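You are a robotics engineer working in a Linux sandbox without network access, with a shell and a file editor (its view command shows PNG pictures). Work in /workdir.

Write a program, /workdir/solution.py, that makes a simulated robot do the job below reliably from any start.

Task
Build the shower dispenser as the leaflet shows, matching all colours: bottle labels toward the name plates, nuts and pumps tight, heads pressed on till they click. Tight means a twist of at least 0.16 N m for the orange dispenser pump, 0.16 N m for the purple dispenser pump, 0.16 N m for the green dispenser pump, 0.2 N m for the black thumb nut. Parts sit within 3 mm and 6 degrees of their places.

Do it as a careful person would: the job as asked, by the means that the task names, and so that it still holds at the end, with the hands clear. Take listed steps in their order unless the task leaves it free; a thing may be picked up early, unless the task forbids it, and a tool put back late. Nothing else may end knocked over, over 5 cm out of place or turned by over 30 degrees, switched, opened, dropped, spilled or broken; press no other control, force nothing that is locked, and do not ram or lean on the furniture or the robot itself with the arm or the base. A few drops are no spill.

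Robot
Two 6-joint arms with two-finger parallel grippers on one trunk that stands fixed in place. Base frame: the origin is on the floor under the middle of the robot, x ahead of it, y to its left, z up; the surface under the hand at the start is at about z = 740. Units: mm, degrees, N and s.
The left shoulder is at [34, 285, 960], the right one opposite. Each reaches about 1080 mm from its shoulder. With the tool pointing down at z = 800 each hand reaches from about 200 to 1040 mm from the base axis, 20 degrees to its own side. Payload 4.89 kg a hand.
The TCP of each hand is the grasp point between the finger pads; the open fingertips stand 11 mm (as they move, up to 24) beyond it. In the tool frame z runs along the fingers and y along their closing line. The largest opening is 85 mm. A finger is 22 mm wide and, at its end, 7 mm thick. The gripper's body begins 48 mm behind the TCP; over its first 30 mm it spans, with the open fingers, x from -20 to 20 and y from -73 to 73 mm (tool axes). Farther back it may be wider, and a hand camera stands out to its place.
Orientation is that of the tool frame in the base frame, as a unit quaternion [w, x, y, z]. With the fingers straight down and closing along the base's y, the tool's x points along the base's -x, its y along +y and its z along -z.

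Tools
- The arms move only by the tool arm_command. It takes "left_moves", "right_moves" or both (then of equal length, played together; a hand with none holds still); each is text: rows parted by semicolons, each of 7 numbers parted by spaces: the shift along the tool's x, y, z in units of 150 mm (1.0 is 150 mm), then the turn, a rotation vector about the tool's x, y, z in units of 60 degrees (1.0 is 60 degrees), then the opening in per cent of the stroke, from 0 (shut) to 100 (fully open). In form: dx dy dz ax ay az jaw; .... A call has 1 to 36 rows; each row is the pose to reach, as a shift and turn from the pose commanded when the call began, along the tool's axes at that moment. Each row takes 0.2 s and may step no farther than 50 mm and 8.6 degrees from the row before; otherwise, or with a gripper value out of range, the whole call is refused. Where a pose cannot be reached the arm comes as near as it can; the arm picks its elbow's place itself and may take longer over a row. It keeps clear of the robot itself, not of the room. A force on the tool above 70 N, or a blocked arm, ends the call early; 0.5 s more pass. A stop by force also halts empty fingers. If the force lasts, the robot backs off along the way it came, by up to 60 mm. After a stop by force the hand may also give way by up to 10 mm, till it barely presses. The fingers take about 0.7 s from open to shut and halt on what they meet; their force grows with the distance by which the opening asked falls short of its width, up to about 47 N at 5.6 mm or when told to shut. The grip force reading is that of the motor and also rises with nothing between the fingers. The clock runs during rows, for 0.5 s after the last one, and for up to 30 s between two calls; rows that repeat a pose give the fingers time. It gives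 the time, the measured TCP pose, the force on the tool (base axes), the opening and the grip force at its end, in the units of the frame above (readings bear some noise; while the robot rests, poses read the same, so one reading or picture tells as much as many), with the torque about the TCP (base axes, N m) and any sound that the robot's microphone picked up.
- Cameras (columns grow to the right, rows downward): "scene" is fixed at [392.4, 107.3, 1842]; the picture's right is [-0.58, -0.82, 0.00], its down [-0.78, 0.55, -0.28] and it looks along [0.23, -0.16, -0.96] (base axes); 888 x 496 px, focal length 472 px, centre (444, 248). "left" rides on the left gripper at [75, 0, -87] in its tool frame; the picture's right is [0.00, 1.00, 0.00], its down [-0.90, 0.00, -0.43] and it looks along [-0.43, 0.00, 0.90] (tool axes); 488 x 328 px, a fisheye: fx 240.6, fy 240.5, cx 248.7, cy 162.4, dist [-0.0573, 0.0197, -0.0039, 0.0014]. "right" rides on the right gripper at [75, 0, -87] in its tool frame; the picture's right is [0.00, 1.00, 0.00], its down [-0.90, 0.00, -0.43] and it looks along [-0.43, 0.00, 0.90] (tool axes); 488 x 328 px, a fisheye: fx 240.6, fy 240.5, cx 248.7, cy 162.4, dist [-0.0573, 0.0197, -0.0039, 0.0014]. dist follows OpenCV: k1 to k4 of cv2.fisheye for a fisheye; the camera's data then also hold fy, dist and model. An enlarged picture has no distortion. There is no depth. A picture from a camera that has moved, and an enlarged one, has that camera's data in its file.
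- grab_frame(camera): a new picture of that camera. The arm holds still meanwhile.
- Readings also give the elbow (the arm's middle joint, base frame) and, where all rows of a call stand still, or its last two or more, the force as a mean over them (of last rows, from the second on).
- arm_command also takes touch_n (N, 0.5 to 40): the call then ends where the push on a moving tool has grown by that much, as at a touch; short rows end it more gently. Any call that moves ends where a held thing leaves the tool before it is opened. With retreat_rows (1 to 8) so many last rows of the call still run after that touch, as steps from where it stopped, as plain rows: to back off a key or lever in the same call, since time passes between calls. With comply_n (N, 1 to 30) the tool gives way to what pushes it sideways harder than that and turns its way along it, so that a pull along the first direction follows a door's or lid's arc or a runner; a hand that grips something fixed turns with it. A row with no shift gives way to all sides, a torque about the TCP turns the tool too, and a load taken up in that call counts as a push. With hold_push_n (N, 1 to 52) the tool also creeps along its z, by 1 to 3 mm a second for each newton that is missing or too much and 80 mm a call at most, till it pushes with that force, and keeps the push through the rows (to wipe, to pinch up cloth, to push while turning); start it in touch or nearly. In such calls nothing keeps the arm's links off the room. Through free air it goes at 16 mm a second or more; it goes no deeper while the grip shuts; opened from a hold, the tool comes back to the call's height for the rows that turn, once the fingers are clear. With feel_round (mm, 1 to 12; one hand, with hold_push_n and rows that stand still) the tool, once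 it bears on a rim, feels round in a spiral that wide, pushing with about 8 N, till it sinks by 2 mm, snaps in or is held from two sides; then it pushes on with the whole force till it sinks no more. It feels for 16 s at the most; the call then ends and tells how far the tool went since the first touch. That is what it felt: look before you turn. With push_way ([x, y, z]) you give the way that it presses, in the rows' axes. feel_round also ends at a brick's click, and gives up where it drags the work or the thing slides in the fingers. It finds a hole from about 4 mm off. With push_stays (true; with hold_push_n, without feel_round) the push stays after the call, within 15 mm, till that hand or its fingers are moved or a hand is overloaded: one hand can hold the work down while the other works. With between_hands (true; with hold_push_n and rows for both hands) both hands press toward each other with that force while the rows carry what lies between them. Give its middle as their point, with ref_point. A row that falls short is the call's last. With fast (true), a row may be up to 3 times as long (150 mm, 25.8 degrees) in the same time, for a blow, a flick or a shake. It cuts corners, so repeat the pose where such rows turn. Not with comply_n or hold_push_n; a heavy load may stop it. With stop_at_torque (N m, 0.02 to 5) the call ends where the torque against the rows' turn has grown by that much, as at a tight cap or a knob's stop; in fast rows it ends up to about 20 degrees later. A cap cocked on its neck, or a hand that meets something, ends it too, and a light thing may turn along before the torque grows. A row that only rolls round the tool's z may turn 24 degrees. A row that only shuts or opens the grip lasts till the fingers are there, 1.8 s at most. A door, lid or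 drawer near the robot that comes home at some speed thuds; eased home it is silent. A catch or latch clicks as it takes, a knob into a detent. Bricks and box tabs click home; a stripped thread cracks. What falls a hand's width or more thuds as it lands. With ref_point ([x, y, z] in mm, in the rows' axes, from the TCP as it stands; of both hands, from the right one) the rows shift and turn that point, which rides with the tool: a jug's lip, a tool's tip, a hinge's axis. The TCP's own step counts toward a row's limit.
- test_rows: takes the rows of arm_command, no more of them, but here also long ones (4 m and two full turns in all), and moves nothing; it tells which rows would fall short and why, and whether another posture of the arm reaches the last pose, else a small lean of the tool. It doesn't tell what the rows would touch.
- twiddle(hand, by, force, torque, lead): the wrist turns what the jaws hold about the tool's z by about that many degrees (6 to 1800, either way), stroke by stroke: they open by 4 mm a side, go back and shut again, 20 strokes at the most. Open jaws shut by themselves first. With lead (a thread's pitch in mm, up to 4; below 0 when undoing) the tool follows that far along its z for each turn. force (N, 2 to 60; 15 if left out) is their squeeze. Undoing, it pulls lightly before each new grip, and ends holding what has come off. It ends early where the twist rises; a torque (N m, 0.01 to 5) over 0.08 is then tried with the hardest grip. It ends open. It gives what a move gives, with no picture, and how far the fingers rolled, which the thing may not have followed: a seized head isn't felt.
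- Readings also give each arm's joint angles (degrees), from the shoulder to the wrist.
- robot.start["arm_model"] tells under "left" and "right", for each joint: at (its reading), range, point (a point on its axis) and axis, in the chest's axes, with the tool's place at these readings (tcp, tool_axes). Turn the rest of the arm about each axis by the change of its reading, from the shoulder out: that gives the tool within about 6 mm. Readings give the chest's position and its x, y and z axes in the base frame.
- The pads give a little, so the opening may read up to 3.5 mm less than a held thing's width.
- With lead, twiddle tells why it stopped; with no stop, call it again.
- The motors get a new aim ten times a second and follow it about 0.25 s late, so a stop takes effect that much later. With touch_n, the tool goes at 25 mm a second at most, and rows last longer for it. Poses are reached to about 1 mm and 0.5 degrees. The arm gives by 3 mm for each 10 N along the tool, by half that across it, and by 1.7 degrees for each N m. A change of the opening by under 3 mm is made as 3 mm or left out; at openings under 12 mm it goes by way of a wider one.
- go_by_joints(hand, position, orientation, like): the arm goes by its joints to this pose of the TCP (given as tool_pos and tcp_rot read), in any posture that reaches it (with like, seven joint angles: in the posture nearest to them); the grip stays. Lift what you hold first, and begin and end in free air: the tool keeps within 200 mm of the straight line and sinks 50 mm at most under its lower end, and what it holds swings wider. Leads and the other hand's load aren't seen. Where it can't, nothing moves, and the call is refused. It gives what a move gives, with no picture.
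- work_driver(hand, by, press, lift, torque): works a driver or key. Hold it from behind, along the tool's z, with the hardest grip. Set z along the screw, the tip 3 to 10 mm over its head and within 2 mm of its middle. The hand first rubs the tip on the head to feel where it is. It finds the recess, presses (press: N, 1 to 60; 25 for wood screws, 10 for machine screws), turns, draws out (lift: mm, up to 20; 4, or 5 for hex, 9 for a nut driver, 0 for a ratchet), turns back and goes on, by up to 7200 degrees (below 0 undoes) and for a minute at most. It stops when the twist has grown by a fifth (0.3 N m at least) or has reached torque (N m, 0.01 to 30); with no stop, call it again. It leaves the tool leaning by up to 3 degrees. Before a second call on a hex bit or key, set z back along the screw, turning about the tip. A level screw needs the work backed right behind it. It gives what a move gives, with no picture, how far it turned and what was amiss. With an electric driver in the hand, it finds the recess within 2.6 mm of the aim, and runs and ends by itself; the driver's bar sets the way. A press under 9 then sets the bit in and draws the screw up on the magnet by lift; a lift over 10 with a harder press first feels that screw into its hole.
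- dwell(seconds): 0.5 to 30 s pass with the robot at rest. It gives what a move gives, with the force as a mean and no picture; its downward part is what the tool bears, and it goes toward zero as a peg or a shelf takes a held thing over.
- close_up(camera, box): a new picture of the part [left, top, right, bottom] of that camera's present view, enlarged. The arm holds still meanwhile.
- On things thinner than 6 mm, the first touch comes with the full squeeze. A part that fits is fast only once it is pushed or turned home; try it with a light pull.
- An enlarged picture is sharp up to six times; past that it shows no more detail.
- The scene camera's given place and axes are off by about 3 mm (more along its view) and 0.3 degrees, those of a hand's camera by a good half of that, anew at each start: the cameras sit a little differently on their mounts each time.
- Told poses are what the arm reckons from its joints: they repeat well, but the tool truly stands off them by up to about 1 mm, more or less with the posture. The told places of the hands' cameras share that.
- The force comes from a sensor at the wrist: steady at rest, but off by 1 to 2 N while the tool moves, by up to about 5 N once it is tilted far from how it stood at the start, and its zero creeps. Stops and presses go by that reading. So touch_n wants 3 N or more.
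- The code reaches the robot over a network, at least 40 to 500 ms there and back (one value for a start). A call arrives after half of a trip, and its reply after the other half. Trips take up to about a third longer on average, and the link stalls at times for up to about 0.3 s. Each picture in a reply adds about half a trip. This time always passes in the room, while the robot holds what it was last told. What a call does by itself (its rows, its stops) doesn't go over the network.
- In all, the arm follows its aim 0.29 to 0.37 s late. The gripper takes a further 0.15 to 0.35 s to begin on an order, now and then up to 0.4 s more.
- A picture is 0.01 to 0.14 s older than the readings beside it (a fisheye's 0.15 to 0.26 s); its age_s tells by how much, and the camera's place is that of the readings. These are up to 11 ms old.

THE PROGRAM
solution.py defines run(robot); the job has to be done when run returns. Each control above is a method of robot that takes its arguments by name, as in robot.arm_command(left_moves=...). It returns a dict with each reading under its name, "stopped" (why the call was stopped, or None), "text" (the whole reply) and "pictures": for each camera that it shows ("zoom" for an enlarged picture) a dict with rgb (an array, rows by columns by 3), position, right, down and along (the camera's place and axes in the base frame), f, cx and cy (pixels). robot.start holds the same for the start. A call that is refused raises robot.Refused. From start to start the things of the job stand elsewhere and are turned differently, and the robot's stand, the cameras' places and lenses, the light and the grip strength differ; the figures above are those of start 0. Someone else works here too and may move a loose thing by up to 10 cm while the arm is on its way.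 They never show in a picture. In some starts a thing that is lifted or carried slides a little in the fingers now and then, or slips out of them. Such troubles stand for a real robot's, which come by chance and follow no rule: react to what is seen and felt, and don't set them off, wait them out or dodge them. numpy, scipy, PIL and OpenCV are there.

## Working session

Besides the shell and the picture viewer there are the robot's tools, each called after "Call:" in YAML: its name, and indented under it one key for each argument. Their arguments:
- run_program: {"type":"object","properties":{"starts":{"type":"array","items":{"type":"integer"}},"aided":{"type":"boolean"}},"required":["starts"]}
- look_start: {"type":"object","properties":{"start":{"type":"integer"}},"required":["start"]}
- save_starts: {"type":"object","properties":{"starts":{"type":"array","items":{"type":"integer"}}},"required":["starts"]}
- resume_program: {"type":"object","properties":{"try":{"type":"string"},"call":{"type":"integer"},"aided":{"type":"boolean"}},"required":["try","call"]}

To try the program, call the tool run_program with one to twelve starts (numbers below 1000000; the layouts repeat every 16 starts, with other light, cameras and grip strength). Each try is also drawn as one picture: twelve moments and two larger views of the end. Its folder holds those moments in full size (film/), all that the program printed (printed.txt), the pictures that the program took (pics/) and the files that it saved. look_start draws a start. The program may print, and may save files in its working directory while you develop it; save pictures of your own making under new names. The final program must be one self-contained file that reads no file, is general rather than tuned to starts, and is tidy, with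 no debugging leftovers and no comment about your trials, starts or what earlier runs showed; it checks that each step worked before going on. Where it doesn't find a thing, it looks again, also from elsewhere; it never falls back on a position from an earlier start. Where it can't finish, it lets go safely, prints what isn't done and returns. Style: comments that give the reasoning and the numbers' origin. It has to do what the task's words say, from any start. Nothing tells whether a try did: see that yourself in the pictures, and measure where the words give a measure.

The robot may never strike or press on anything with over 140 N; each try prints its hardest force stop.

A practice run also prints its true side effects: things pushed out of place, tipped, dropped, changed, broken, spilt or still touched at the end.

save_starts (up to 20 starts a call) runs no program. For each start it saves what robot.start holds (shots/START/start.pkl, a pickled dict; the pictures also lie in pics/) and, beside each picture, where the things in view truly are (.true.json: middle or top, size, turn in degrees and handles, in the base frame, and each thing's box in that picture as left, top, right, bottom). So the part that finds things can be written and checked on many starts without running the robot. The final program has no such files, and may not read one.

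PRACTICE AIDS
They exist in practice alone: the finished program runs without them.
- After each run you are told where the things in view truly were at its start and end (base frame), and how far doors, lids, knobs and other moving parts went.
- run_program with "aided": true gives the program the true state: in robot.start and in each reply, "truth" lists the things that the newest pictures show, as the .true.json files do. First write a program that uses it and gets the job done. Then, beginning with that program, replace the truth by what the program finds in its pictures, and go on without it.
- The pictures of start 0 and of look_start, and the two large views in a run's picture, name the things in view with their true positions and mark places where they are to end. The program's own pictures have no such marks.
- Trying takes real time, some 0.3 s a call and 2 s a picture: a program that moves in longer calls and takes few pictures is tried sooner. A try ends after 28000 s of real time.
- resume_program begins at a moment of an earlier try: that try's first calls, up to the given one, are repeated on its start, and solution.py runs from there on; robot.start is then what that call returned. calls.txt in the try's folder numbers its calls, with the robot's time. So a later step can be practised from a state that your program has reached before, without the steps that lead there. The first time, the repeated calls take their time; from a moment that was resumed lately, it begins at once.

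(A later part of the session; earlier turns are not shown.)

View /tmp/a.png

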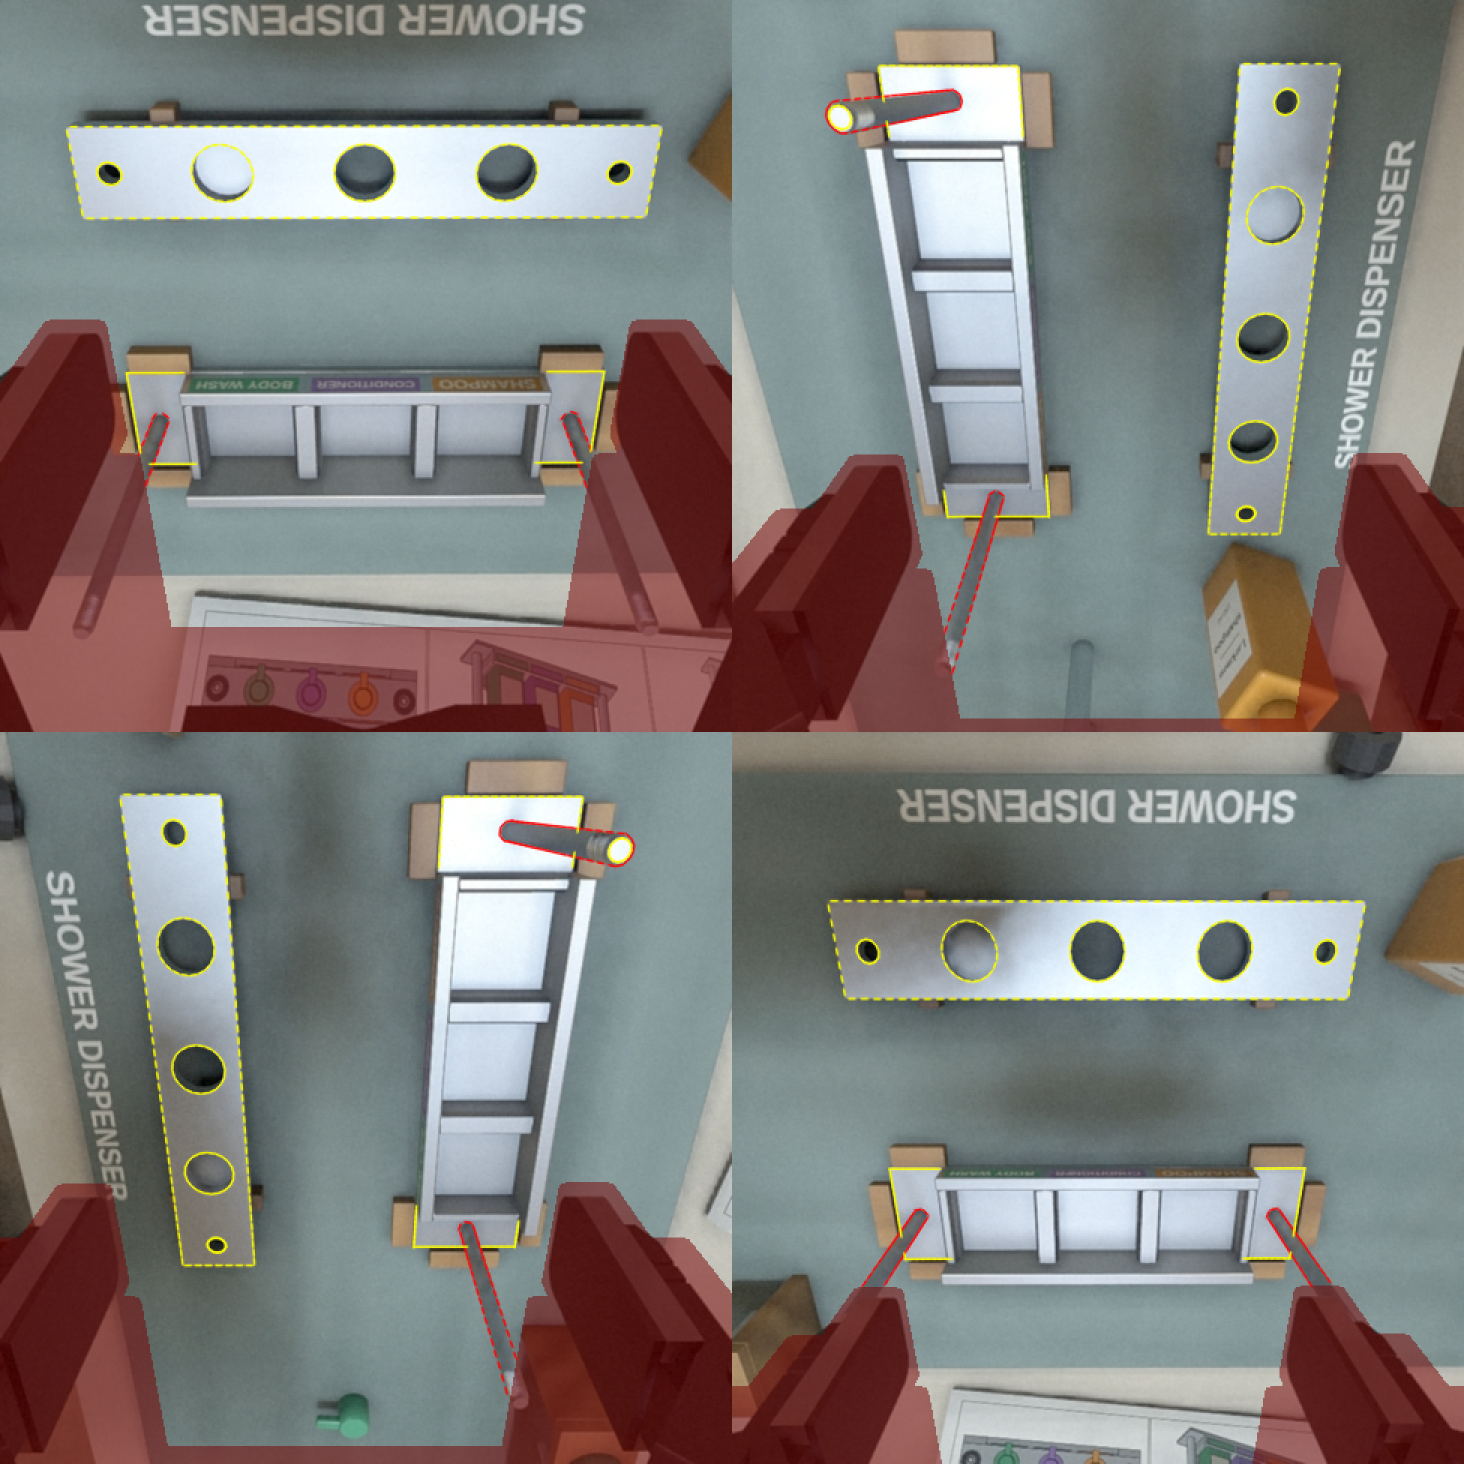

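```bash
cd /workdir/dev && wc -l src/*.py && cat src/00_head.py src/10_shapes.py
```

```text
  112 src/00_head.py
  215 src/10_shapes.py
  137 src/20_arm.py
  309 src/30_view.py
  773 total
"""Builds the three-bottle shower dispenser of the leaflet.

Order of the leaflet: bottles, spacer tubes, lock bar, thumb nuts, pumps, heads.
Each part is found by fitting its shape to pictures of the hand cameras, gripped where the
hand has room, measured again in the fingers, fitted by touch and then checked.

Units: mm, degrees, N, N m. A pose is a 4 x 4 matrix in the robot's base frame.
"""
import itertools

import cv2
import numpy as np
from scipy.spatial.transform import Rotation


class Trouble(Exception):
    """A step did not work out; whoever catches it looks again and retries."""


# ---------------------------------------------------------------------------------------------
# Poses
# ---------------------------------------------------------------------------------------------

X, Y, Z = np.eye(3)
DOWN = np.diag([-1.0, 1.0, -1.0])  # fingers down, closing along y, camera on the robot's side


def vec(*values):
    return np.array(values, float)


def norm(v):
    return float(np.linalg.norm(v))


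def unit(v):
    return v / max(norm(v), 1e-9)


def wrap(angle, period=360.0):
    return (angle + period / 2) % period - period / 2


def turn(rotvec):
    """Rotation matrix of a rotation vector in degrees."""
    return cv2.Rodrigues(np.radians(np.asarray(rotvec, float)))[0]


def turn_of(R):
    """Rotation vector, in degrees, of a rotation matrix."""
    return np.degrees(Rotation.from_matrix(R).as_rotvec())


def swing(a, b):
    """The smallest turn (rotation vector) that takes the unit vector a to b."""
    axis = np.cross(a, b)
    angle = np.degrees(np.arctan2(norm(axis), a @ b))
    return angle * (unit(axis) if norm(axis) > 1e-9 else X)


def pose(p=(0, 0, 0), R=None):
    T = np.eye(4)
    T[:3, 3] = p
    if R is not None:
        T[:3, :3] = R
    return T


def upright(p, yaw=0.0):
    return pose(p, turn(yaw * Z))


def inverse(T):
    return pose(-T[:3, :3].T @ T[:3, 3], T[:3, :3].T)


def apply(T, points):
    return np.asarray(points, float) @ T[:3, :3].T + T[:3, 3]


def shifted(T, by):
    return pose(T[:3, 3] + by, T[:3, :3])


def at_height(T, z):
    return shifted(T, (z - T[2, 3]) * Z)


def tilt_of(T):
    """Angle between a thing's own z and the vertical."""
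    return float(np.degrees(np.arccos(np.clip(T[2, 2], -1, 1))))


def heading(v):
    return float(np.degrees(np.arctan2(v[1], v[0])))


def yaw_of(T):
    """Heading of a thing's own x once the thing is set upright the shortest way."""
    return heading(turn(swing(T[:3, 2], Z)) @ T[:3, 0])


def tool_down(p, yaw=0.0, lean=(0, 0, 0)):
    """A tool pose: fingers down, turned by yaw, then leant about a level rotation vector."""
    return pose(p, turn(lean) @ turn(yaw * Z) @ DOWN)


def yaw_and_lean(T):
    lean = swing(-Z, T[:3, 2])
    return heading(-(turn(-lean) @ T[:3, 0])), lean


# ---------------------------------------------------------------------------------------------
# Shapes. All sizes are measured on the kit, in pictures from known camera places.
# ---------------------------------------------------------------------------------------------

class Block:
    """A convex piece: a box whose upright edges are rounded (a cylinder, if fully so).

    bevel rounds off the (bottom, top) edges; it shows in pictures but is too small to count
    for collisions.
    """

    def __init__(self, x, y, z, radius=0.0, bevel=(0.0, 0.0)):
        self.centre = np.mean([x, y, z], axis=1)
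        self.half = np.ptp(np.array([x, y, z], float), axis=1) / 2
        self.radius = radius
        self.slack = 0.15 + 0.5 * max(*bevel, radius if radius < self.half[0] else 0)
        steps = 1 if radius == 0 else 3 if radius < 3 else 8
        angles = np.radians([90 * (q + (i + 0.5) / steps) for q in range(4) for i in range(steps)])
        out = np.c_[np.cos(angles), np.sin(angles)]
        rim = self.centre[:2] + np.sign(out) * (self.half[:2] - radius) + out * radius
        rings = []
        for level, inward, size in ((min(z), 1, bevel[0]), (max(z), -1, bevel[1])):
            for a in np.radians([0, 45, 90] if size else [0]):
                height = level + inward * size * (1 - np.sin(a))
                rings.append(np.c_[rim - out * size * (1 - np.cos(a)), np.full(len(rim), height)])
        self.points = np.vstack(rings)

    def distance(self, points):
        """Signed distance of points (in the owner's frame) from this piece."""
        d = np.abs(points - self.centre) - self.half
        side = d[:, :2] + self.radius
        side = np.hypot(*np.maximum(side, 0).T) + np.minimum(side.max(1), 0) - self.radius
        return (np.hypot(np.maximum(side, 0), np.maximum(d[:, 2], 0))
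                + np.minimum(np.maximum(side, d[:, 2]), 0))

    def hides(self, points, eye):
        """Which points lie behind this piece, seen from the eye (all in the owner's frame).

        The piece is shrunk a little, so that it does not hide its own edges.
        """
        start, ray = points - self.centre, eye - points
        half = self.half - self.slack
        ray = np.where(np.abs(ray) < 1e-9, 1e-9, ray)
        a, b = (-half - start) / ray, (half - start) / ray
        enter, leave = np.minimum(a, b).max(1), np.maximum(a, b).min(1)
        if self.radius >= self.half[0]:
            square = (ray[:, :2] ** 2).sum(1)
            mid = -(start[:, :2] * ray[:, :2]).sum(1) / square
            root = np.sqrt(np.maximum(mid ** 2 - ((start[:, :2] ** 2).sum(1) - half[0] ** 2) / square, 0))
            enter, leave = np.maximum(enter, mid - root), np.minimum(leave, mid + root)
        return np.minimum(leave, 1) > np.maximum(enter, 0)


def about(middle, half):
    return middle - half, middle + half


def rod(diameter, z, at=(0, 0), bevel=(0.0, 0.0)):
    r = diameter / 2
    return Block(about(at[0], r), about(at[1], r), z, r, bevel)


def ring(diameter, z, at=(0, 0), count=20):
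    """A level circle as short segments."""
    a = np.linspace(0, 2 * np.pi, count + 1)
    r = diameter / 2 / np.cos(np.pi / count)  # so that the segments' middles lie on the circle
    corners = np.c_[at[0] + r * np.cos(a), at[1] + r * np.sin(a), np.full(count + 1, z)]
    return np.stack([corners[:-1], corners[1:]], 1)


def trace(corners, z, step=6.0):
    """A level polyline as short segments."""
    segments = []
    for a, b in zip(corners, corners[1:]):
        ends = np.linspace((*a, z), (*b, z), int(norm(np.subtract(a, b)) / step) + 2)
        segments.append(np.stack([ends[:-1], ends[1:]], 1))
    return np.vstack(segments)


def oblong(x, y, z, step=6.0):
    return trace([(x[0], y[0]), (x[1], y[0]), (x[1], y[1]), (x[0], y[1]), (x[0], y[0])], z, step)


class Shape:
    """Convex blocks, of which some count as outline, and further sharp edges (marks)."""

    def __init__(self, blocks, marks=(), outlined=slice(None)):
        self.blocks, self.outlined = blocks, blocks[outlined]
        self.marks = np.vstack(marks) if marks else np.zeros((0, 2, 3))
        self.points = np.vstack([b.points for b in blocks])


BAY_Y = (58.0, 0.0, -58.0)
STUD_Y = (104.0, -104.0)
PLATE_TOP, STUD_TOP = 5.0, 121.0

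# A part's frame: z along its axis, up when fitted; x toward its label or nozzle.
# Its first block is the one that bears its colour.
BOTTLE = Shape([Block((-22, 22), (-22, 22), (0, 92), 2.5, (2.0, 2.0)),
                rod(22, (92, 120), bevel=(0, 1.0))], [ring(17, 120)])
SPACER = Shape([rod(15, (0, 95))], [ring(15, 95), ring(9.6, 95)])
BAR = Shape([Block((-20, 20), (-118, 118), (0, 8))],
            [oblong((-20, 20), (-118, 118), 8)] + [ring(24.8, 8, (0, y)) for y in BAY_Y]
            + [ring(9.6, 8, (0, y), 12) for y in STUD_Y], outlined=slice(0))
NUT = Shape([rod(25.7, (4, 14)), rod(17, (0, 4))],
            [ring(25.7, 14), ring(9.2, 14, count=14), ring(9.2, 0, count=14), ring(17, 0)])
PUMP = Shape([rod(32.8, (0, 17)), rod(8, (17, 34), bevel=(0, 1.0)), rod(5, (-66, 0))],
             [ring(32.8, 17), ring(6, 34, count=12)])
HEAD = Shape([rod(21, (0, 19), bevel=(0, 2.0)), Block((9, 25), (-4, 4), (9, 16), 1.5)],
             [ring(17.5, 19), ring(21, 0), ring(8, 0, count=12)])

# The bracket's frame: origin under its middle, x away from the name plates, y along it.
BRACKET = Shape([rod(8, (PLATE_TOP, STUD_TOP), (0, y), (0, 1.2)) for y in STUD_Y]
                + [Block((-30, 30), (-118, 118), (0, PLATE_TOP)),
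                   Block((-30, -23), (-87, 87), (PLATE_TOP, 22)),
                   Block((23, 30), (-87, 87), (PLATE_TOP, 34))],
                [ring(5.6, STUD_TOP, (0, y), 12) for y in STUD_Y]
                + [trace([(-29.3, 89 * s), (-29.3, 117.3 * s), (29.3, 117.3 * s), (29.3, 89 * s)],
                         PLATE_TOP, 4.0) for s in (1, -1)], outlined=slice(2))

# The parts board's frame: origin in the middle of its top, axes as the bracket's.
BOARD_HALF, BOARD_THICK = vec(165, 390), 9.0
BRACKET_AT, BAR_AT = vec(45, 0, 0), vec(-95, 0, 12)
PEGS_AT = (vec(0, 230, 0), vec(0, 310, 0))
RACK_SEATS = [vec(110, y, 76) for y in (-214, -280, -346)]
BOARD_PLATE = Block(about(0, BOARD_HALF[0]), about(0, BOARD_HALF[1]), (-BOARD_THICK, 0))
RACK = ([Block(about(110, 22), about(-280, 98), (68, 76))]
        + [Block(about(110, 22), about(y, 5), (0, 68)) for y in (-187, -373)])
STOPS = ([Block(about(45 + x, 6), about(y, 15), (0, 6)) for x in (-37, 37) for y in (-99, 99)]
         + [Block(about(45, 20), about(y, 6), (0, 6)) for y in (-125, 125)]
         + [Block(about(-95, 25), about(y, 5), (0, 12)) for y in (-81, 81)]
         + [rod(8, (0, 14), at[:2]) for at in PEGS_AT])
# The table ends 215 mm before the board's middle and 700 mm to either side, close to walls.
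TABLE_FRONT, TABLE_SIDE = -215.0, 700.0
ROOM = ([Block((TABLE_FRONT, 620), about(0, TABLE_SIDE), (-BOARD_THICK - 50, -BOARD_THICK))]
        + [Block((-900, 900), (s * 735, s * 900), (-700, 900)) for s in (1, -1)]
        + [Block((600, 900), (-900, 900), (-700, 900))])

# The leaflet is an A3 card that leans back by 27 degrees. Its frame: origin in the middle of its
# lower edge, x up the card, z out of its face.
LEAFLET = Shape([Block((0, 297), (-210, 210), (-4, 0))], [oblong((0, 297), (-210, 210), 0, 12.0)],
                outlined=slice(0))
LEAFLET_LEAN = turn(-63 * Y)


# The gripper, in its tool frame. The sizes are those of the robot's description.
CAMERA = pose((75, 0, -87), np.array([[0, 1, 0], [-0.9026, 0, -0.4305], [-0.4305, 0, 0.9026]]).T)
FULL_OPEN = 85.0


def tip_reach(opening):
    """How far the fingertips stand beyond the TCP: 11 mm open, 24 mm nearly shut.

    The fingers swing on 57 mm links, which stand straight at an opening of 11 mm.
    """
    return np.sqrt(57.4 ** 2 - (opening / 2 - 5.5) ** 2) - 32.9


def finger_blocks(opening):
    """Both fingers: tip, upper half of the pad and the links up to the gripper's body."""
    tip, y = tip_reach(opening), opening / 2
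    blocks = []
    for s in (1, -1):
        blocks += [Block((-11, 11), (s * y, s * (y + 8)), (tip - 16, tip)),
                   Block((-11, 11), (s * y, s * (y + 14)), (tip - 38, tip - 16)),
                   Block((-19, 19), (s * min(y + 3, 25), s * (y + 33)), (-48, tip - 38))]
    return blocks


HAND_BODY = [Block((-20, 20), (-73, 73), (-78, -48)), rod(80, (-150, -78)),
             Block((55, 98), (-22, 22), (-118, -72)), Block((35, 75), (-12, 12), (-135, -100))]


def skin(blocks, spacing):
    """Points spread over the blocks, to test them against obstacles."""
    points = []
    for b in blocks:
        axes = [np.linspace(c - h, c + h, int(2 * h / spacing) + 2) for c, h in zip(b.centre, b.half)]
        grid = np.stack(np.meshgrid(*axes), -1).reshape(-1, 3)
        depth = b.distance(grid)
        points += [grid[(depth > -0.7 * spacing) & (depth < 0.01)], b.points]
    return np.vstack(points)


class Thing:
    """A shape at a pose."""

    def __init__(self, shape, T, colour=None):
        self.shape, self.T, self.colour = shape, T, colour

    def at(self, T):
        return Thing(self.shape, T, self.colour)

    @property
    def points(self):
        return apply(self.T, self.shape.points)

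    @property
    def middle(self):
        return apply(self.T, self.shape.blocks[0].centre)

    def distance(self, points):
        local = apply(inverse(self.T), points)
        return np.min([b.distance(local) for b in self.shape.blocks], axis=0)

    def hides(self, points, eye):
        back = inverse(self.T)
        points, eye = apply(back, points), apply(back, eye)
        return np.any([b.hides(points, eye) for b in self.shape.blocks], axis=0)


def clearance(points, things):
    return min(float(thing.distance(points).min()) for thing in things)
```

```bash
cd /workdir/dev && cat src/20_arm.py src/30_view.py
```

```text
# ---------------------------------------------------------------------------------------------
# Arms
# ---------------------------------------------------------------------------------------------

class Arm:
    """One arm: its kinematics, and moves given as poses in the base frame."""

    # Link lengths, read off arm_model: upper arm, forearm, sideways offset of the wrist,
    # wrist link, and from the wrist's crossing point to the TCP.
    UPPER, FORE, OFFSET, WRIST, HAND = 425.0, 392.0, 134.0, 100.0, 242.0
    ROLL_LIMIT = 168.0  # the last joint stops at 175

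    def __init__(self, robot, side):
        self.robot, self.side = robot, side
        self.sign = 1 if side == "left" else -1
        model = robot.start["arm_model"][side]
        self.shoulder = vec(*robot.start["chest position"]) + model["point"][0]
        self.ranges = np.array(model["range"], float)
        self.lens = robot.start["pictures"][side]
        self.mount_error = np.eye(4)
        self.heard = ""
        self.read(robot.start)
        self.aim = self.T.copy()
        self.jaw = min(self.width, FULL_OPEN)

    def read(self, reply):
        w, x, y, z = reply[self.side + "_tcp_rot"]
        self.T = pose(reply[self.side + "_tool_pos"], Rotation.from_quat([x, y, z, w]).as_matrix())
        self.width = reply[self.side + "_gripper_width"]
        self.force = vec(*reply[self.side + "_ft_force"])
        self.torque = vec(*reply[self.side + "_ft_torque"])
        self.stopped, self.text = reply["stopped"], reply["text"]
        self.heard += "".join(line for line in self.text.split("\n") if line.startswith("heard"))

    def solve(self, T):
        """Inverse kinematics, elbow up. Gives (roll, link points with radii), or None."""
        z = T[:3, 2]
        crossing = T[:3, 3] - self.HAND * z
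        reach = crossing - self.shoulder
        if norm(reach[:2]) < 2 * self.OFFSET:
            return None
        bearing = np.radians(heading(reach)) + self.sign * np.arcsin(self.OFFSET / norm(reach[:2]))
        ahead = vec(np.cos(bearing), np.sin(bearing), 0)
        left = vec(-ahead[1], ahead[0], 0)
        if abs(z @ left) > 0.9:  # the wrist's singularity
            return None
        link = unit(np.cross(z, left))
        wrist = crossing - self.WRIST * link + self.sign * self.OFFSET * left
        span = wrist - self.shoulder
        cosine = (span @ span - self.UPPER ** 2 - self.FORE ** 2) / (2 * self.UPPER * self.FORE)
        if abs(cosine) > 0.96:  # nearly stretched or folded
            return None
        bend = np.arccos(cosine)
        upper = (np.arctan2(span @ ahead, span[2])
                 - np.arctan2(self.FORE * np.sin(bend), self.UPPER + self.FORE * cosine))
        pitch = np.degrees(upper + bend - np.arctan2(link @ ahead, link[2])) + 90
        for joint, angle in ((1, np.degrees(upper)), (3, np.degrees(bend)), (4, pitch)):
            if not self.ranges[joint, 0] + 4 < angle < self.ranges[joint, 1] - 4:
                return None
        roll = np.degrees(np.arctan2(T[:3, 1] @ link, -T[:3, 0] @ link))
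        elbow = self.shoulder + self.UPPER * (np.sin(upper) * ahead + np.cos(upper) * Z)
        corner = crossing - self.WRIST * link
        balls = [crossing + 70 * z, crossing, crossing - 25 * z, corner, corner - 25 * link,
                 *np.linspace(wrist, elbow, 5)]
        return -roll, np.array(balls)

    def reaches(self, T):
        solution = self.solve(T)
        return solution is not None and abs(solution[0]) < self.ROLL_LIMIT

    def line(self, start, end, step, angle):
        """Poses along a straight line; the hand turns the way that its last joint allows."""
        (yaw0, lean0), (yaw1, lean1) = yaw_and_lean(start), yaw_and_lean(end)
        shift, short = end[:3, 3] - start[:3, 3], wrap(yaw1 - yaw0)
        for spin in (short, short - np.copysign(360, short)):
            count = int(max(norm(shift) / step, np.hypot(spin, norm(lean1 - lean0)) / angle)) + 1
            poses = [tool_down(start[:3, 3] + f * shift, yaw0 + f * spin, lean0 + f * (lean1 - lean0))
                     for f in np.arange(count + 1) / count]
            solutions = [self.solve(T) for T in poses]
            if any(s is None for s in solutions):
                continue
            rolls = np.unwrap([s[0] for s in solutions], period=360)
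            if np.abs(rolls[1:]).max() < max(self.ROLL_LIMIT + 4, abs(rolls[0]) + 1):
                return poses[1:]
        raise Trouble(f"the {self.side} arm cannot go that way")

    def play(self, rows, **options):
        """Plays rows of (pose, opening). True if they all ran."""
        rows = list(rows)
        while rows:
            back, lines = inverse(self.aim), []
            for T, jaw in rows[:36]:
                step = back @ T
                rotvec = turn_of(step[:3, :3])
                if norm(rotvec) > 172:  # a rotation vector flips at half a turn
                    break
                numbers = [*step[:3, 3] / 150, *rotvec / 60, np.clip(100 * jaw / FULL_OPEN, 0, 100)]
                lines.append(" ".join(f"{n:.5f}" for n in numbers))
            try:
                self.read(self.robot.arm_command(**{self.side + "_moves": ";".join(lines)}, **options))
            except self.robot.Refused as refusal:
                raise Trouble(f"a move was refused: {refusal}")
            (self.aim, self.jaw), rows = rows[len(lines) - 1], rows[len(lines):]
            if self.stopped or "hold_push_n" in options:
                self.aim = self.T.copy()
                return not self.stopped
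        return True

    def move(self, *goals, jaw=None, step=45.0, brisk=False, rest=1, **options):
        """Goes through the goals in straight lines, pausing at each so as not to cut corners.

        brisk is for the empty hand high over the table: rows twice as long.
        """
        jaw = self.jaw if jaw is None else jaw
        rows, here = [], self.aim
        for goal in goals:
            poses = self.line(here, goal, *((90.0, 20.0) if brisk else (step, 8.0)))
            rows += [(T, jaw) for T in poses + [goal] * rest]
            here = goal
        if brisk:
            options["fast"] = True
        return self.play(rows, **options)

    def go(self, *goals, **options):
        """A move through free air, which has to arrive."""
        if not self.move(*goals, **options):
            raise Trouble(f"the {self.side} arm was stopped: {self.stopped}")
        off = inverse(self.aim) @ self.T
        if norm(off[:3, 3]) > 4 or norm(turn_of(off[:3, :3])) > 2.5:
            self.aim = self.T.copy()
            raise Trouble(f"the {self.side} arm did not arrive")

    def set_jaw(self, opening):
        """A row that only works the grip lasts till the fingers are there."""
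        self.play([(self.aim, opening)] * 2)


# ---------------------------------------------------------------------------------------------
# Pictures
# ---------------------------------------------------------------------------------------------

COLOURS = ("orange", "purple", "green")


def ramp(values, low, high):
    return np.clip((values - low) / (high - low), 0, 1)


def disc(size):
    size = 2 * int(max(size, 1) / 2) + 1
    return cv2.getStructuringElement(cv2.MORPH_ELLIPSE, (size, size))


def sample(image, uv):
    uv = uv.astype(np.float32)
    return cv2.remap(image, uv[..., 0], uv[..., 1], cv2.INTER_LINEAR, borderMode=cv2.BORDER_REPLICATE)


class Camera:
    """What is learnt about a camera: how it really sits, and how it renders the board's colour."""

    def __init__(self):
        self.error = np.eye(4)
        self.tint = vec(-0.11, -0.03)  # log(R/G) and log(B/G) of the board in white light


class View:
    """A picture without distortion, with its camera's pose."""

    def __init__(self, picture, camera, hand=None):
        self.camera, self.hand = camera, hand
        self.rgb = picture["rgb"].astype(np.float32)
        self.smooth = cv2.GaussianBlur(self.rgb, (0, 0), 0.8)
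        self.size = vec(*self.rgb.shape[1::-1])
        self.f, self.centre = picture["f"], vec(picture["cx"], picture["cy"])
        self.told = pose(picture["position"], np.array([picture[k] for k in ("right", "down", "along")]).T)
        logs = np.log(cv2.GaussianBlur(self.rgb, (0, 0), 1.3) + 8)
        self.chroma = logs[..., [0, 2]] - logs[..., [1]]
        self.light = logs.mean(2)
        self.paints = {}

    @property
    def T(self):
        return self.told @ self.camera.error

    @property
    def eye(self):
        return self.T[:3, 3]

    def project(self, points):
        local = apply(inverse(self.T), points)
        return self.centre + self.f * local[..., :2] / np.maximum(local[..., 2:], 5.0)

    def scale(self, points):
        """Pixels to the millimetre at these points."""
        return self.f / np.maximum((points - self.eye) @ self.T[:3, 2], 5.0)

    def ray(self, uv):
        return unit(self.T[:3, :3] @ vec(*(uv - self.centre) / self.f, 1))

    def on_level(self, uv, z):
        ray = self.ray(uv)
        return self.eye + ray * (z - self.eye[2]) / ray[2]

    def holds(self, uv, margin=3):
        return np.all((uv > margin) & (uv < self.size - 1 - margin), axis=-1)

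    def draw(self, things, grow=0):
        """A mask of what the things cover."""
        mask = np.zeros(self.light.shape, np.uint8)
        for thing in things:
            for block in thing.shape.blocks:
                uv = np.clip(self.project(apply(thing.T, block.points)), -2e4, 2e4)
                cv2.fillConvexPoly(mask, cv2.convexHull((uv * 8).astype(np.int32)), 1, shift=3)
        return (cv2.dilate(mask, disc(2 * grow)) if grow else mask) > 0

    def paint(self, colour, scale):
        """How much each pixel looks like a part of this colour, from 0 to 1.

        Shadows and lamps move a colour along the warm axis only; across it lie green and purple.
        Against the board's tint, warm is 0.3 for the table, 0.55 for wood and 0.8 and more for
        orange; magenta is -0.04 for the board and 0.07 for the table and a nut.
        """
        if colour not in self.paints:
            red, blue = np.moveaxis(self.chroma - self.camera.tint.astype(np.float32), 2, 0)
            warm, magenta = red - blue, red + 0.65 * blue
            lit = ramp(self.light, 2.7, 3.0)  # the colour of near black is noise
            if colour == "green":
                paint = ramp(-magenta, 0.12, 0.24) * ramp(-red, 0.04, 0.14) * lit
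            elif colour == "purple":
                paint = ramp(magenta, 0.14, 0.28) * ramp(blue, 0.0, 0.12) * lit
            elif colour == "orange":
                paint = ramp(warm, 0.45, 0.72) * ramp(red, 0.12, 0.22) * lit
            else:
                # Darker than what lies around it, and neither board-green nor table-warm.
                span = 2 * int(20 * scale) + 1
                around = cv2.morphologyEx(self.light, cv2.MORPH_CLOSE, np.ones((span, span), np.uint8))
                dark = around - self.light
                grey = (ramp(magenta, -0.01, 0.03) * ramp(-magenta, -0.24, -0.16)
                        * ramp(0.1 * dark - warm, -0.26, -0.16))
                paint = np.maximum(grey * ramp(dark, 0.06, 0.2),
                                   ramp(dark, 0.75, 1.0) * ramp(-warm, -0.45, -0.3) * ramp(-abs(magenta), -0.25, -0.15))
            self.paints[colour] = paint.astype(np.float32)
        return self.paints[colour]

    def blobs(self, colour, scale, ignore):
        """Patches of a colour: (middle in pixels, area in square mm, mask) for each."""
        mask = ((self.paint(colour, scale) > 0.5) & ~ignore).astype(np.uint8)
        mask = cv2.morphologyEx(mask, cv2.MORPH_CLOSE, disc(2 * scale))
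        mask = cv2.morphologyEx(mask, cv2.MORPH_OPEN, disc(5 * scale))
        count, labels, stats, middles = cv2.connectedComponentsWithStats(mask)
        return [(middles[i], stats[i, cv2.CC_STAT_AREA] / scale ** 2, labels == i) for i in range(1, count)]


def zoom_box(arm, points):
    """The part of a hand camera's fisheye picture that holds these points."""
    local = apply(inverse(arm.T @ CAMERA), points)
    lens = arm.lens
    K = np.array([[lens["f"], 0, lens["cx"]], [0, lens["fy"], lens["cy"]], [0, 0, 1]])
    uv = cv2.fisheye.distortPoints((local[:, :2] / np.maximum(local[:, 2:], 1))[None], K,
                                   np.asarray(lens["dist"], float))[0]
    size = vec(*lens["rgb"].shape[1::-1]) - 1
    middle = np.clip((uv.min(0) + uv.max(0)) / 2, 30, size - 30)
    half = np.maximum(np.ptp(uv, axis=0) / 2, 30)
    return [int(n) for n in (*np.maximum(middle - half, 0), *np.minimum(middle + half, size))]


# ---------------------------------------------------------------------------------------------
# Fitting a shape to pictures
# ---------------------------------------------------------------------------------------------

# The ways in which a fit may move a thing: columns of (shift, turn) in the base frame.
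FREE = np.eye(6)
ON_TABLE = FREE[:, [0, 1, 5]]
LEVEL = FREE[:, [0, 1, 2, 5]]


def edges(thing, view, hidden, count=40):
    """Points on a thing's visible edges: in space, in the picture, their normals there, and
    whether they are on the outline of its coloured part (the normal then points outward)."""
    shape, points, along, hulls = thing.shape, [], [], []
    for block in shape.outlined:
        corners = apply(thing.T, block.points)
        uv = view.project(corners).astype(np.float32)
        loop = cv2.convexHull(uv, returnPoints=False)[:, 0]
        hulls.append(uv[loop])
        loop = np.append(loop, loop[0])
        steps = np.diff(uv[loop], axis=0)
        way = np.append(0, np.cumsum(np.hypot(*steps.T)))
        at = (np.arange(count) + 0.5) * way[-1] / count
        i = np.searchsorted(way, at) - 1
        share = ((at - way[i]) / (way[i + 1] - way[i]))[:, None]
        points.append(corners[loop[i]] * (1 - share) + corners[loop[i + 1]] * share)
        along.append(steps[i])
    marks = apply(thing.T, shape.marks)
    points = np.vstack(points + [marks.mean(1)])
    along = np.vstack(along + [view.project(marks[:, 1]) - view.project(marks[:, 0])])
    normals = along[:, ::-1] * (1, -1) / np.maximum(np.hypot(*along.T), 1e-9)[:, None]
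    uv = view.project(points)
    outer = np.arange(len(uv)) < count * (min(1, len(hulls)) if shape is PUMP else len(hulls))
    for hull in hulls:
        side = np.roll(hull, -1, axis=0) - hull
        offset = (uv + normals)[:, None] - hull
        outer &= (offset[..., 0] * side[:, 1] - offset[..., 1] * side[:, 0]).max(1) > 0
    seen = view.holds(uv) & ~thing.hides(points, view.eye)
    seen[seen] = ~hidden[tuple(uv[seen, ::-1].round().astype(int).T)]
    return points[seen], uv[seen], normals[seen], outer[seen]


def edge_profiles(thing, view, hidden, width, rough):
    """How strong an edge lies at each offset (mm) across each of the thing's edge points.

    rough goes by the colour mask alone, which draws a poor first guess in from farther away.
    """
    points, uv, normals, outer = edges(thing, view, hidden)
    if rough:
        points, uv, normals, outer = points[outer], uv[outer], normals[outer], outer[outer]
    if len(points) < 4:
        return None
    scale = float(view.scale(points).mean())
    pitch = max(0.7, width * scale / 14)
    steps = pitch * np.arange(-int(width * scale / pitch) - 2, int(width * scale / pitch) + 3)
    lines = uv[:, None] + steps[:, None] * normals[:, None]
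    if thing.colour:
        paint = view.paint(thing.colour, scale)
        gap = max(pitch, 2.0) * normals[:, None]
        falls = (sample(paint, lines - gap) - sample(paint, lines + gap))[:, 1:-1]
    if rough:
        strength = np.maximum(falls, 0)
    else:
        beside = normals[:, None, ::-1] * (1.5, -1.5)
        tones = sum(sample(view.smooth, lines + k * beside) for k in (-1, 0, 1)) / 3
        slope = np.linalg.norm(tones[:, 2:] - tones[:, :-2], axis=2) / (2 * min(pitch, 1.5))
        slope /= tones.mean((1, 2))[:, None] + 20
        strength = slope / (slope + 0.06)  # a change of 6 % a pixel counts half
        if thing.colour:
            strength[outer] *= 0.55 + 0.45 * falls[outer]
    return points, uv, normals, strength, steps[1:-1] / scale


def edge_equations(thing, view, hidden, width, rough):
    """For each edge found: its point, the way that moves it across, its offset and its weight."""
    profiles = edge_profiles(thing, view, hidden, width, rough)
    if profiles is None:
        return np.zeros((0, 3)), np.zeros((0, 3)), np.zeros(0), np.zeros(0)
    points, uv, normals, strength, offsets = profiles
    peaks = (strength[:, 1:-1] >= strength[:, :-2]) & (strength[:, 1:-1] >= strength[:, 2:])
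    merit = peaks * strength[:, 1:-1] * np.exp(-(offsets[1:-1] / width) ** 2)
    rows, best = np.arange(len(points)), merit.argmax(1) + 1
    before, peak, after = (strength[rows, best + k] for k in (-1, 0, 1))
    shift = np.clip(0.5 * (before - after) / np.minimum(before - 2 * peak + after, -1e-6), -0.5, 0.5)
    found = offsets[best] + shift * (offsets[1] - offsets[0])
    across = np.c_[normals, -(normals * (uv - view.centre)).sum(1) / view.f] @ view.T[:3, :3].T
    return points, across, found, ramp(peak * (merit.max(1) > 0), 0.12, 0.6)


def moved(T, twist, pivot):
    """T after a small twist (shift, turn in radians) about a pivot."""
    R = turn(np.degrees(twist[3:]))
    return pose(pivot + R @ (T[:3, 3] - pivot) + twist[:3], R @ T[:3, :3])


def robust_step(rows, found, weights, width, damping):
    """Least squares in which edges far from the others' consensus lose their say."""
    step, say = np.zeros(rows.shape[1]), weights
    for _ in range(4):
        step = np.linalg.solve(rows.T @ (rows * say[:, None]) + np.diag(damping), rows.T @ (say * found))
        say = weights / (1 + ((found - rows @ step) / (0.25 * width)) ** 2)
    return step


def fit(thing, views, ways, widths, rough=False):
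    """Moves a thing till its edges lie on those in the views, each a (view, hidden mask)."""
    for width in widths:
        parts = [edge_equations(thing, view, hidden, width, rough) for view, hidden in views]
        points, across, found, weights = (np.concatenate(column) for column in zip(*parts))
        rows = np.c_[across, np.cross(points - thing.middle, across)] @ ways
        damping = 0.05 * (ways ** 2).T @ vec(1, 1, 1, 200, 200, 200)
        twist = ways @ robust_step(rows, found, weights, width, damping)
        thing = thing.at(moved(thing.T, twist, thing.middle))
    return thing


def support(thing, views):
    """The mean edge strength within half a millimetre of the thing's edges, from 0 to 1."""
    values = []
    for view, hidden in views:
        profiles = edge_profiles(thing, view, hidden, 1.0, False)
        if profiles is not None:
            strength, offsets = profiles[3:]
            values.append(strength[:, np.abs(offsets) <= 0.5].max(1))
    return float(np.concatenate(values).mean()) if values else 0.0


def overlap(thing, views, patches):
    """Intersection over union of the thing's outline with its colour patch in each view."""
    both = either = 0
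    for (view, hidden), patch in zip(views, patches):
        drawn = view.draw([thing]) & ~hidden
        both += np.count_nonzero(drawn & patch)
        either += np.count_nonzero(drawn | patch)
    return both / max(either, 1)


def slide_search(thing, views, reach, step):
    """The level shift, within reach, that puts the thing's edges on the strongest edges."""
    span = np.arange(-reach, reach + step / 2, step)
    shifts = np.stack(np.meshgrid(span, span, [0.0]), -1).reshape(-1, 3)
    total, count = np.zeros(len(shifts)), 0
    for view, hidden in views:
        points, _, normals, _ = edges(thing, view, hidden)
        if len(points) == 0:
            continue
        blur = max(0.8, 0.5 * step * float(view.scale(points).mean()))
        tone = cv2.GaussianBlur(np.log(view.rgb + 20), (0, 0), blur)
        uv = view.project(points[None] + shifts[:, None])
        slope = np.linalg.norm(sample(tone, uv + blur * normals) - sample(tone, uv - blur * normals), axis=2)
        total += (slope / (slope + 0.15) * view.holds(uv)).sum(1)
        count += len(points)
    return thing.at(shifted(thing.T, shifts[total.argmax()])), total.max() / max(count, 1)


def calibrate(things, views, camera, widths):
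    """Fits level things and, with them, the error of the camera that took all the views.

    Seen with the hand turned and leant several ways, a misplaced camera makes a thing seem to
    move; the one error that keeps it still is the camera's.
    """
    for width in widths:
        rows, found, weights = [], [], []
        for (k, thing), (view, hidden) in itertools.product(enumerate(things), views):
            points, across, offsets, weight = edge_equations(thing, view, hidden, width, False)
            row = np.zeros((len(points), 7 + 3 * len(things)))
            R = view.T[:3, :3]
            row[:, :6] = -np.c_[across @ R, np.cross(points - view.eye, across) @ R]
            row[:, 6] = across[:, 2]  # all stand on the same board
            row[:, 7 + 3 * k:10 + 3 * k] = np.c_[across, np.cross(points - thing.middle, across)] @ ON_TABLE
            rows.append(row), found.append(offsets), weights.append(weight)
        damping = vec(0.3, 0.3, 0.3, 3e4, 3e4, 3e4, 0.05, *[0.05, 0.05, 100] * len(things))
        step = robust_step(np.vstack(rows), np.concatenate(found), np.concatenate(weights), width, damping)
        camera.error = camera.error @ pose(step[:3], turn(np.degrees(step[3:6])))
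        things = [thing.at(moved(thing.T, ON_TABLE @ step[7 + 3 * k:10 + 3 * k] + FREE[2] * step[6], thing.middle))
                  for k, thing in enumerate(things)]
    return things
```

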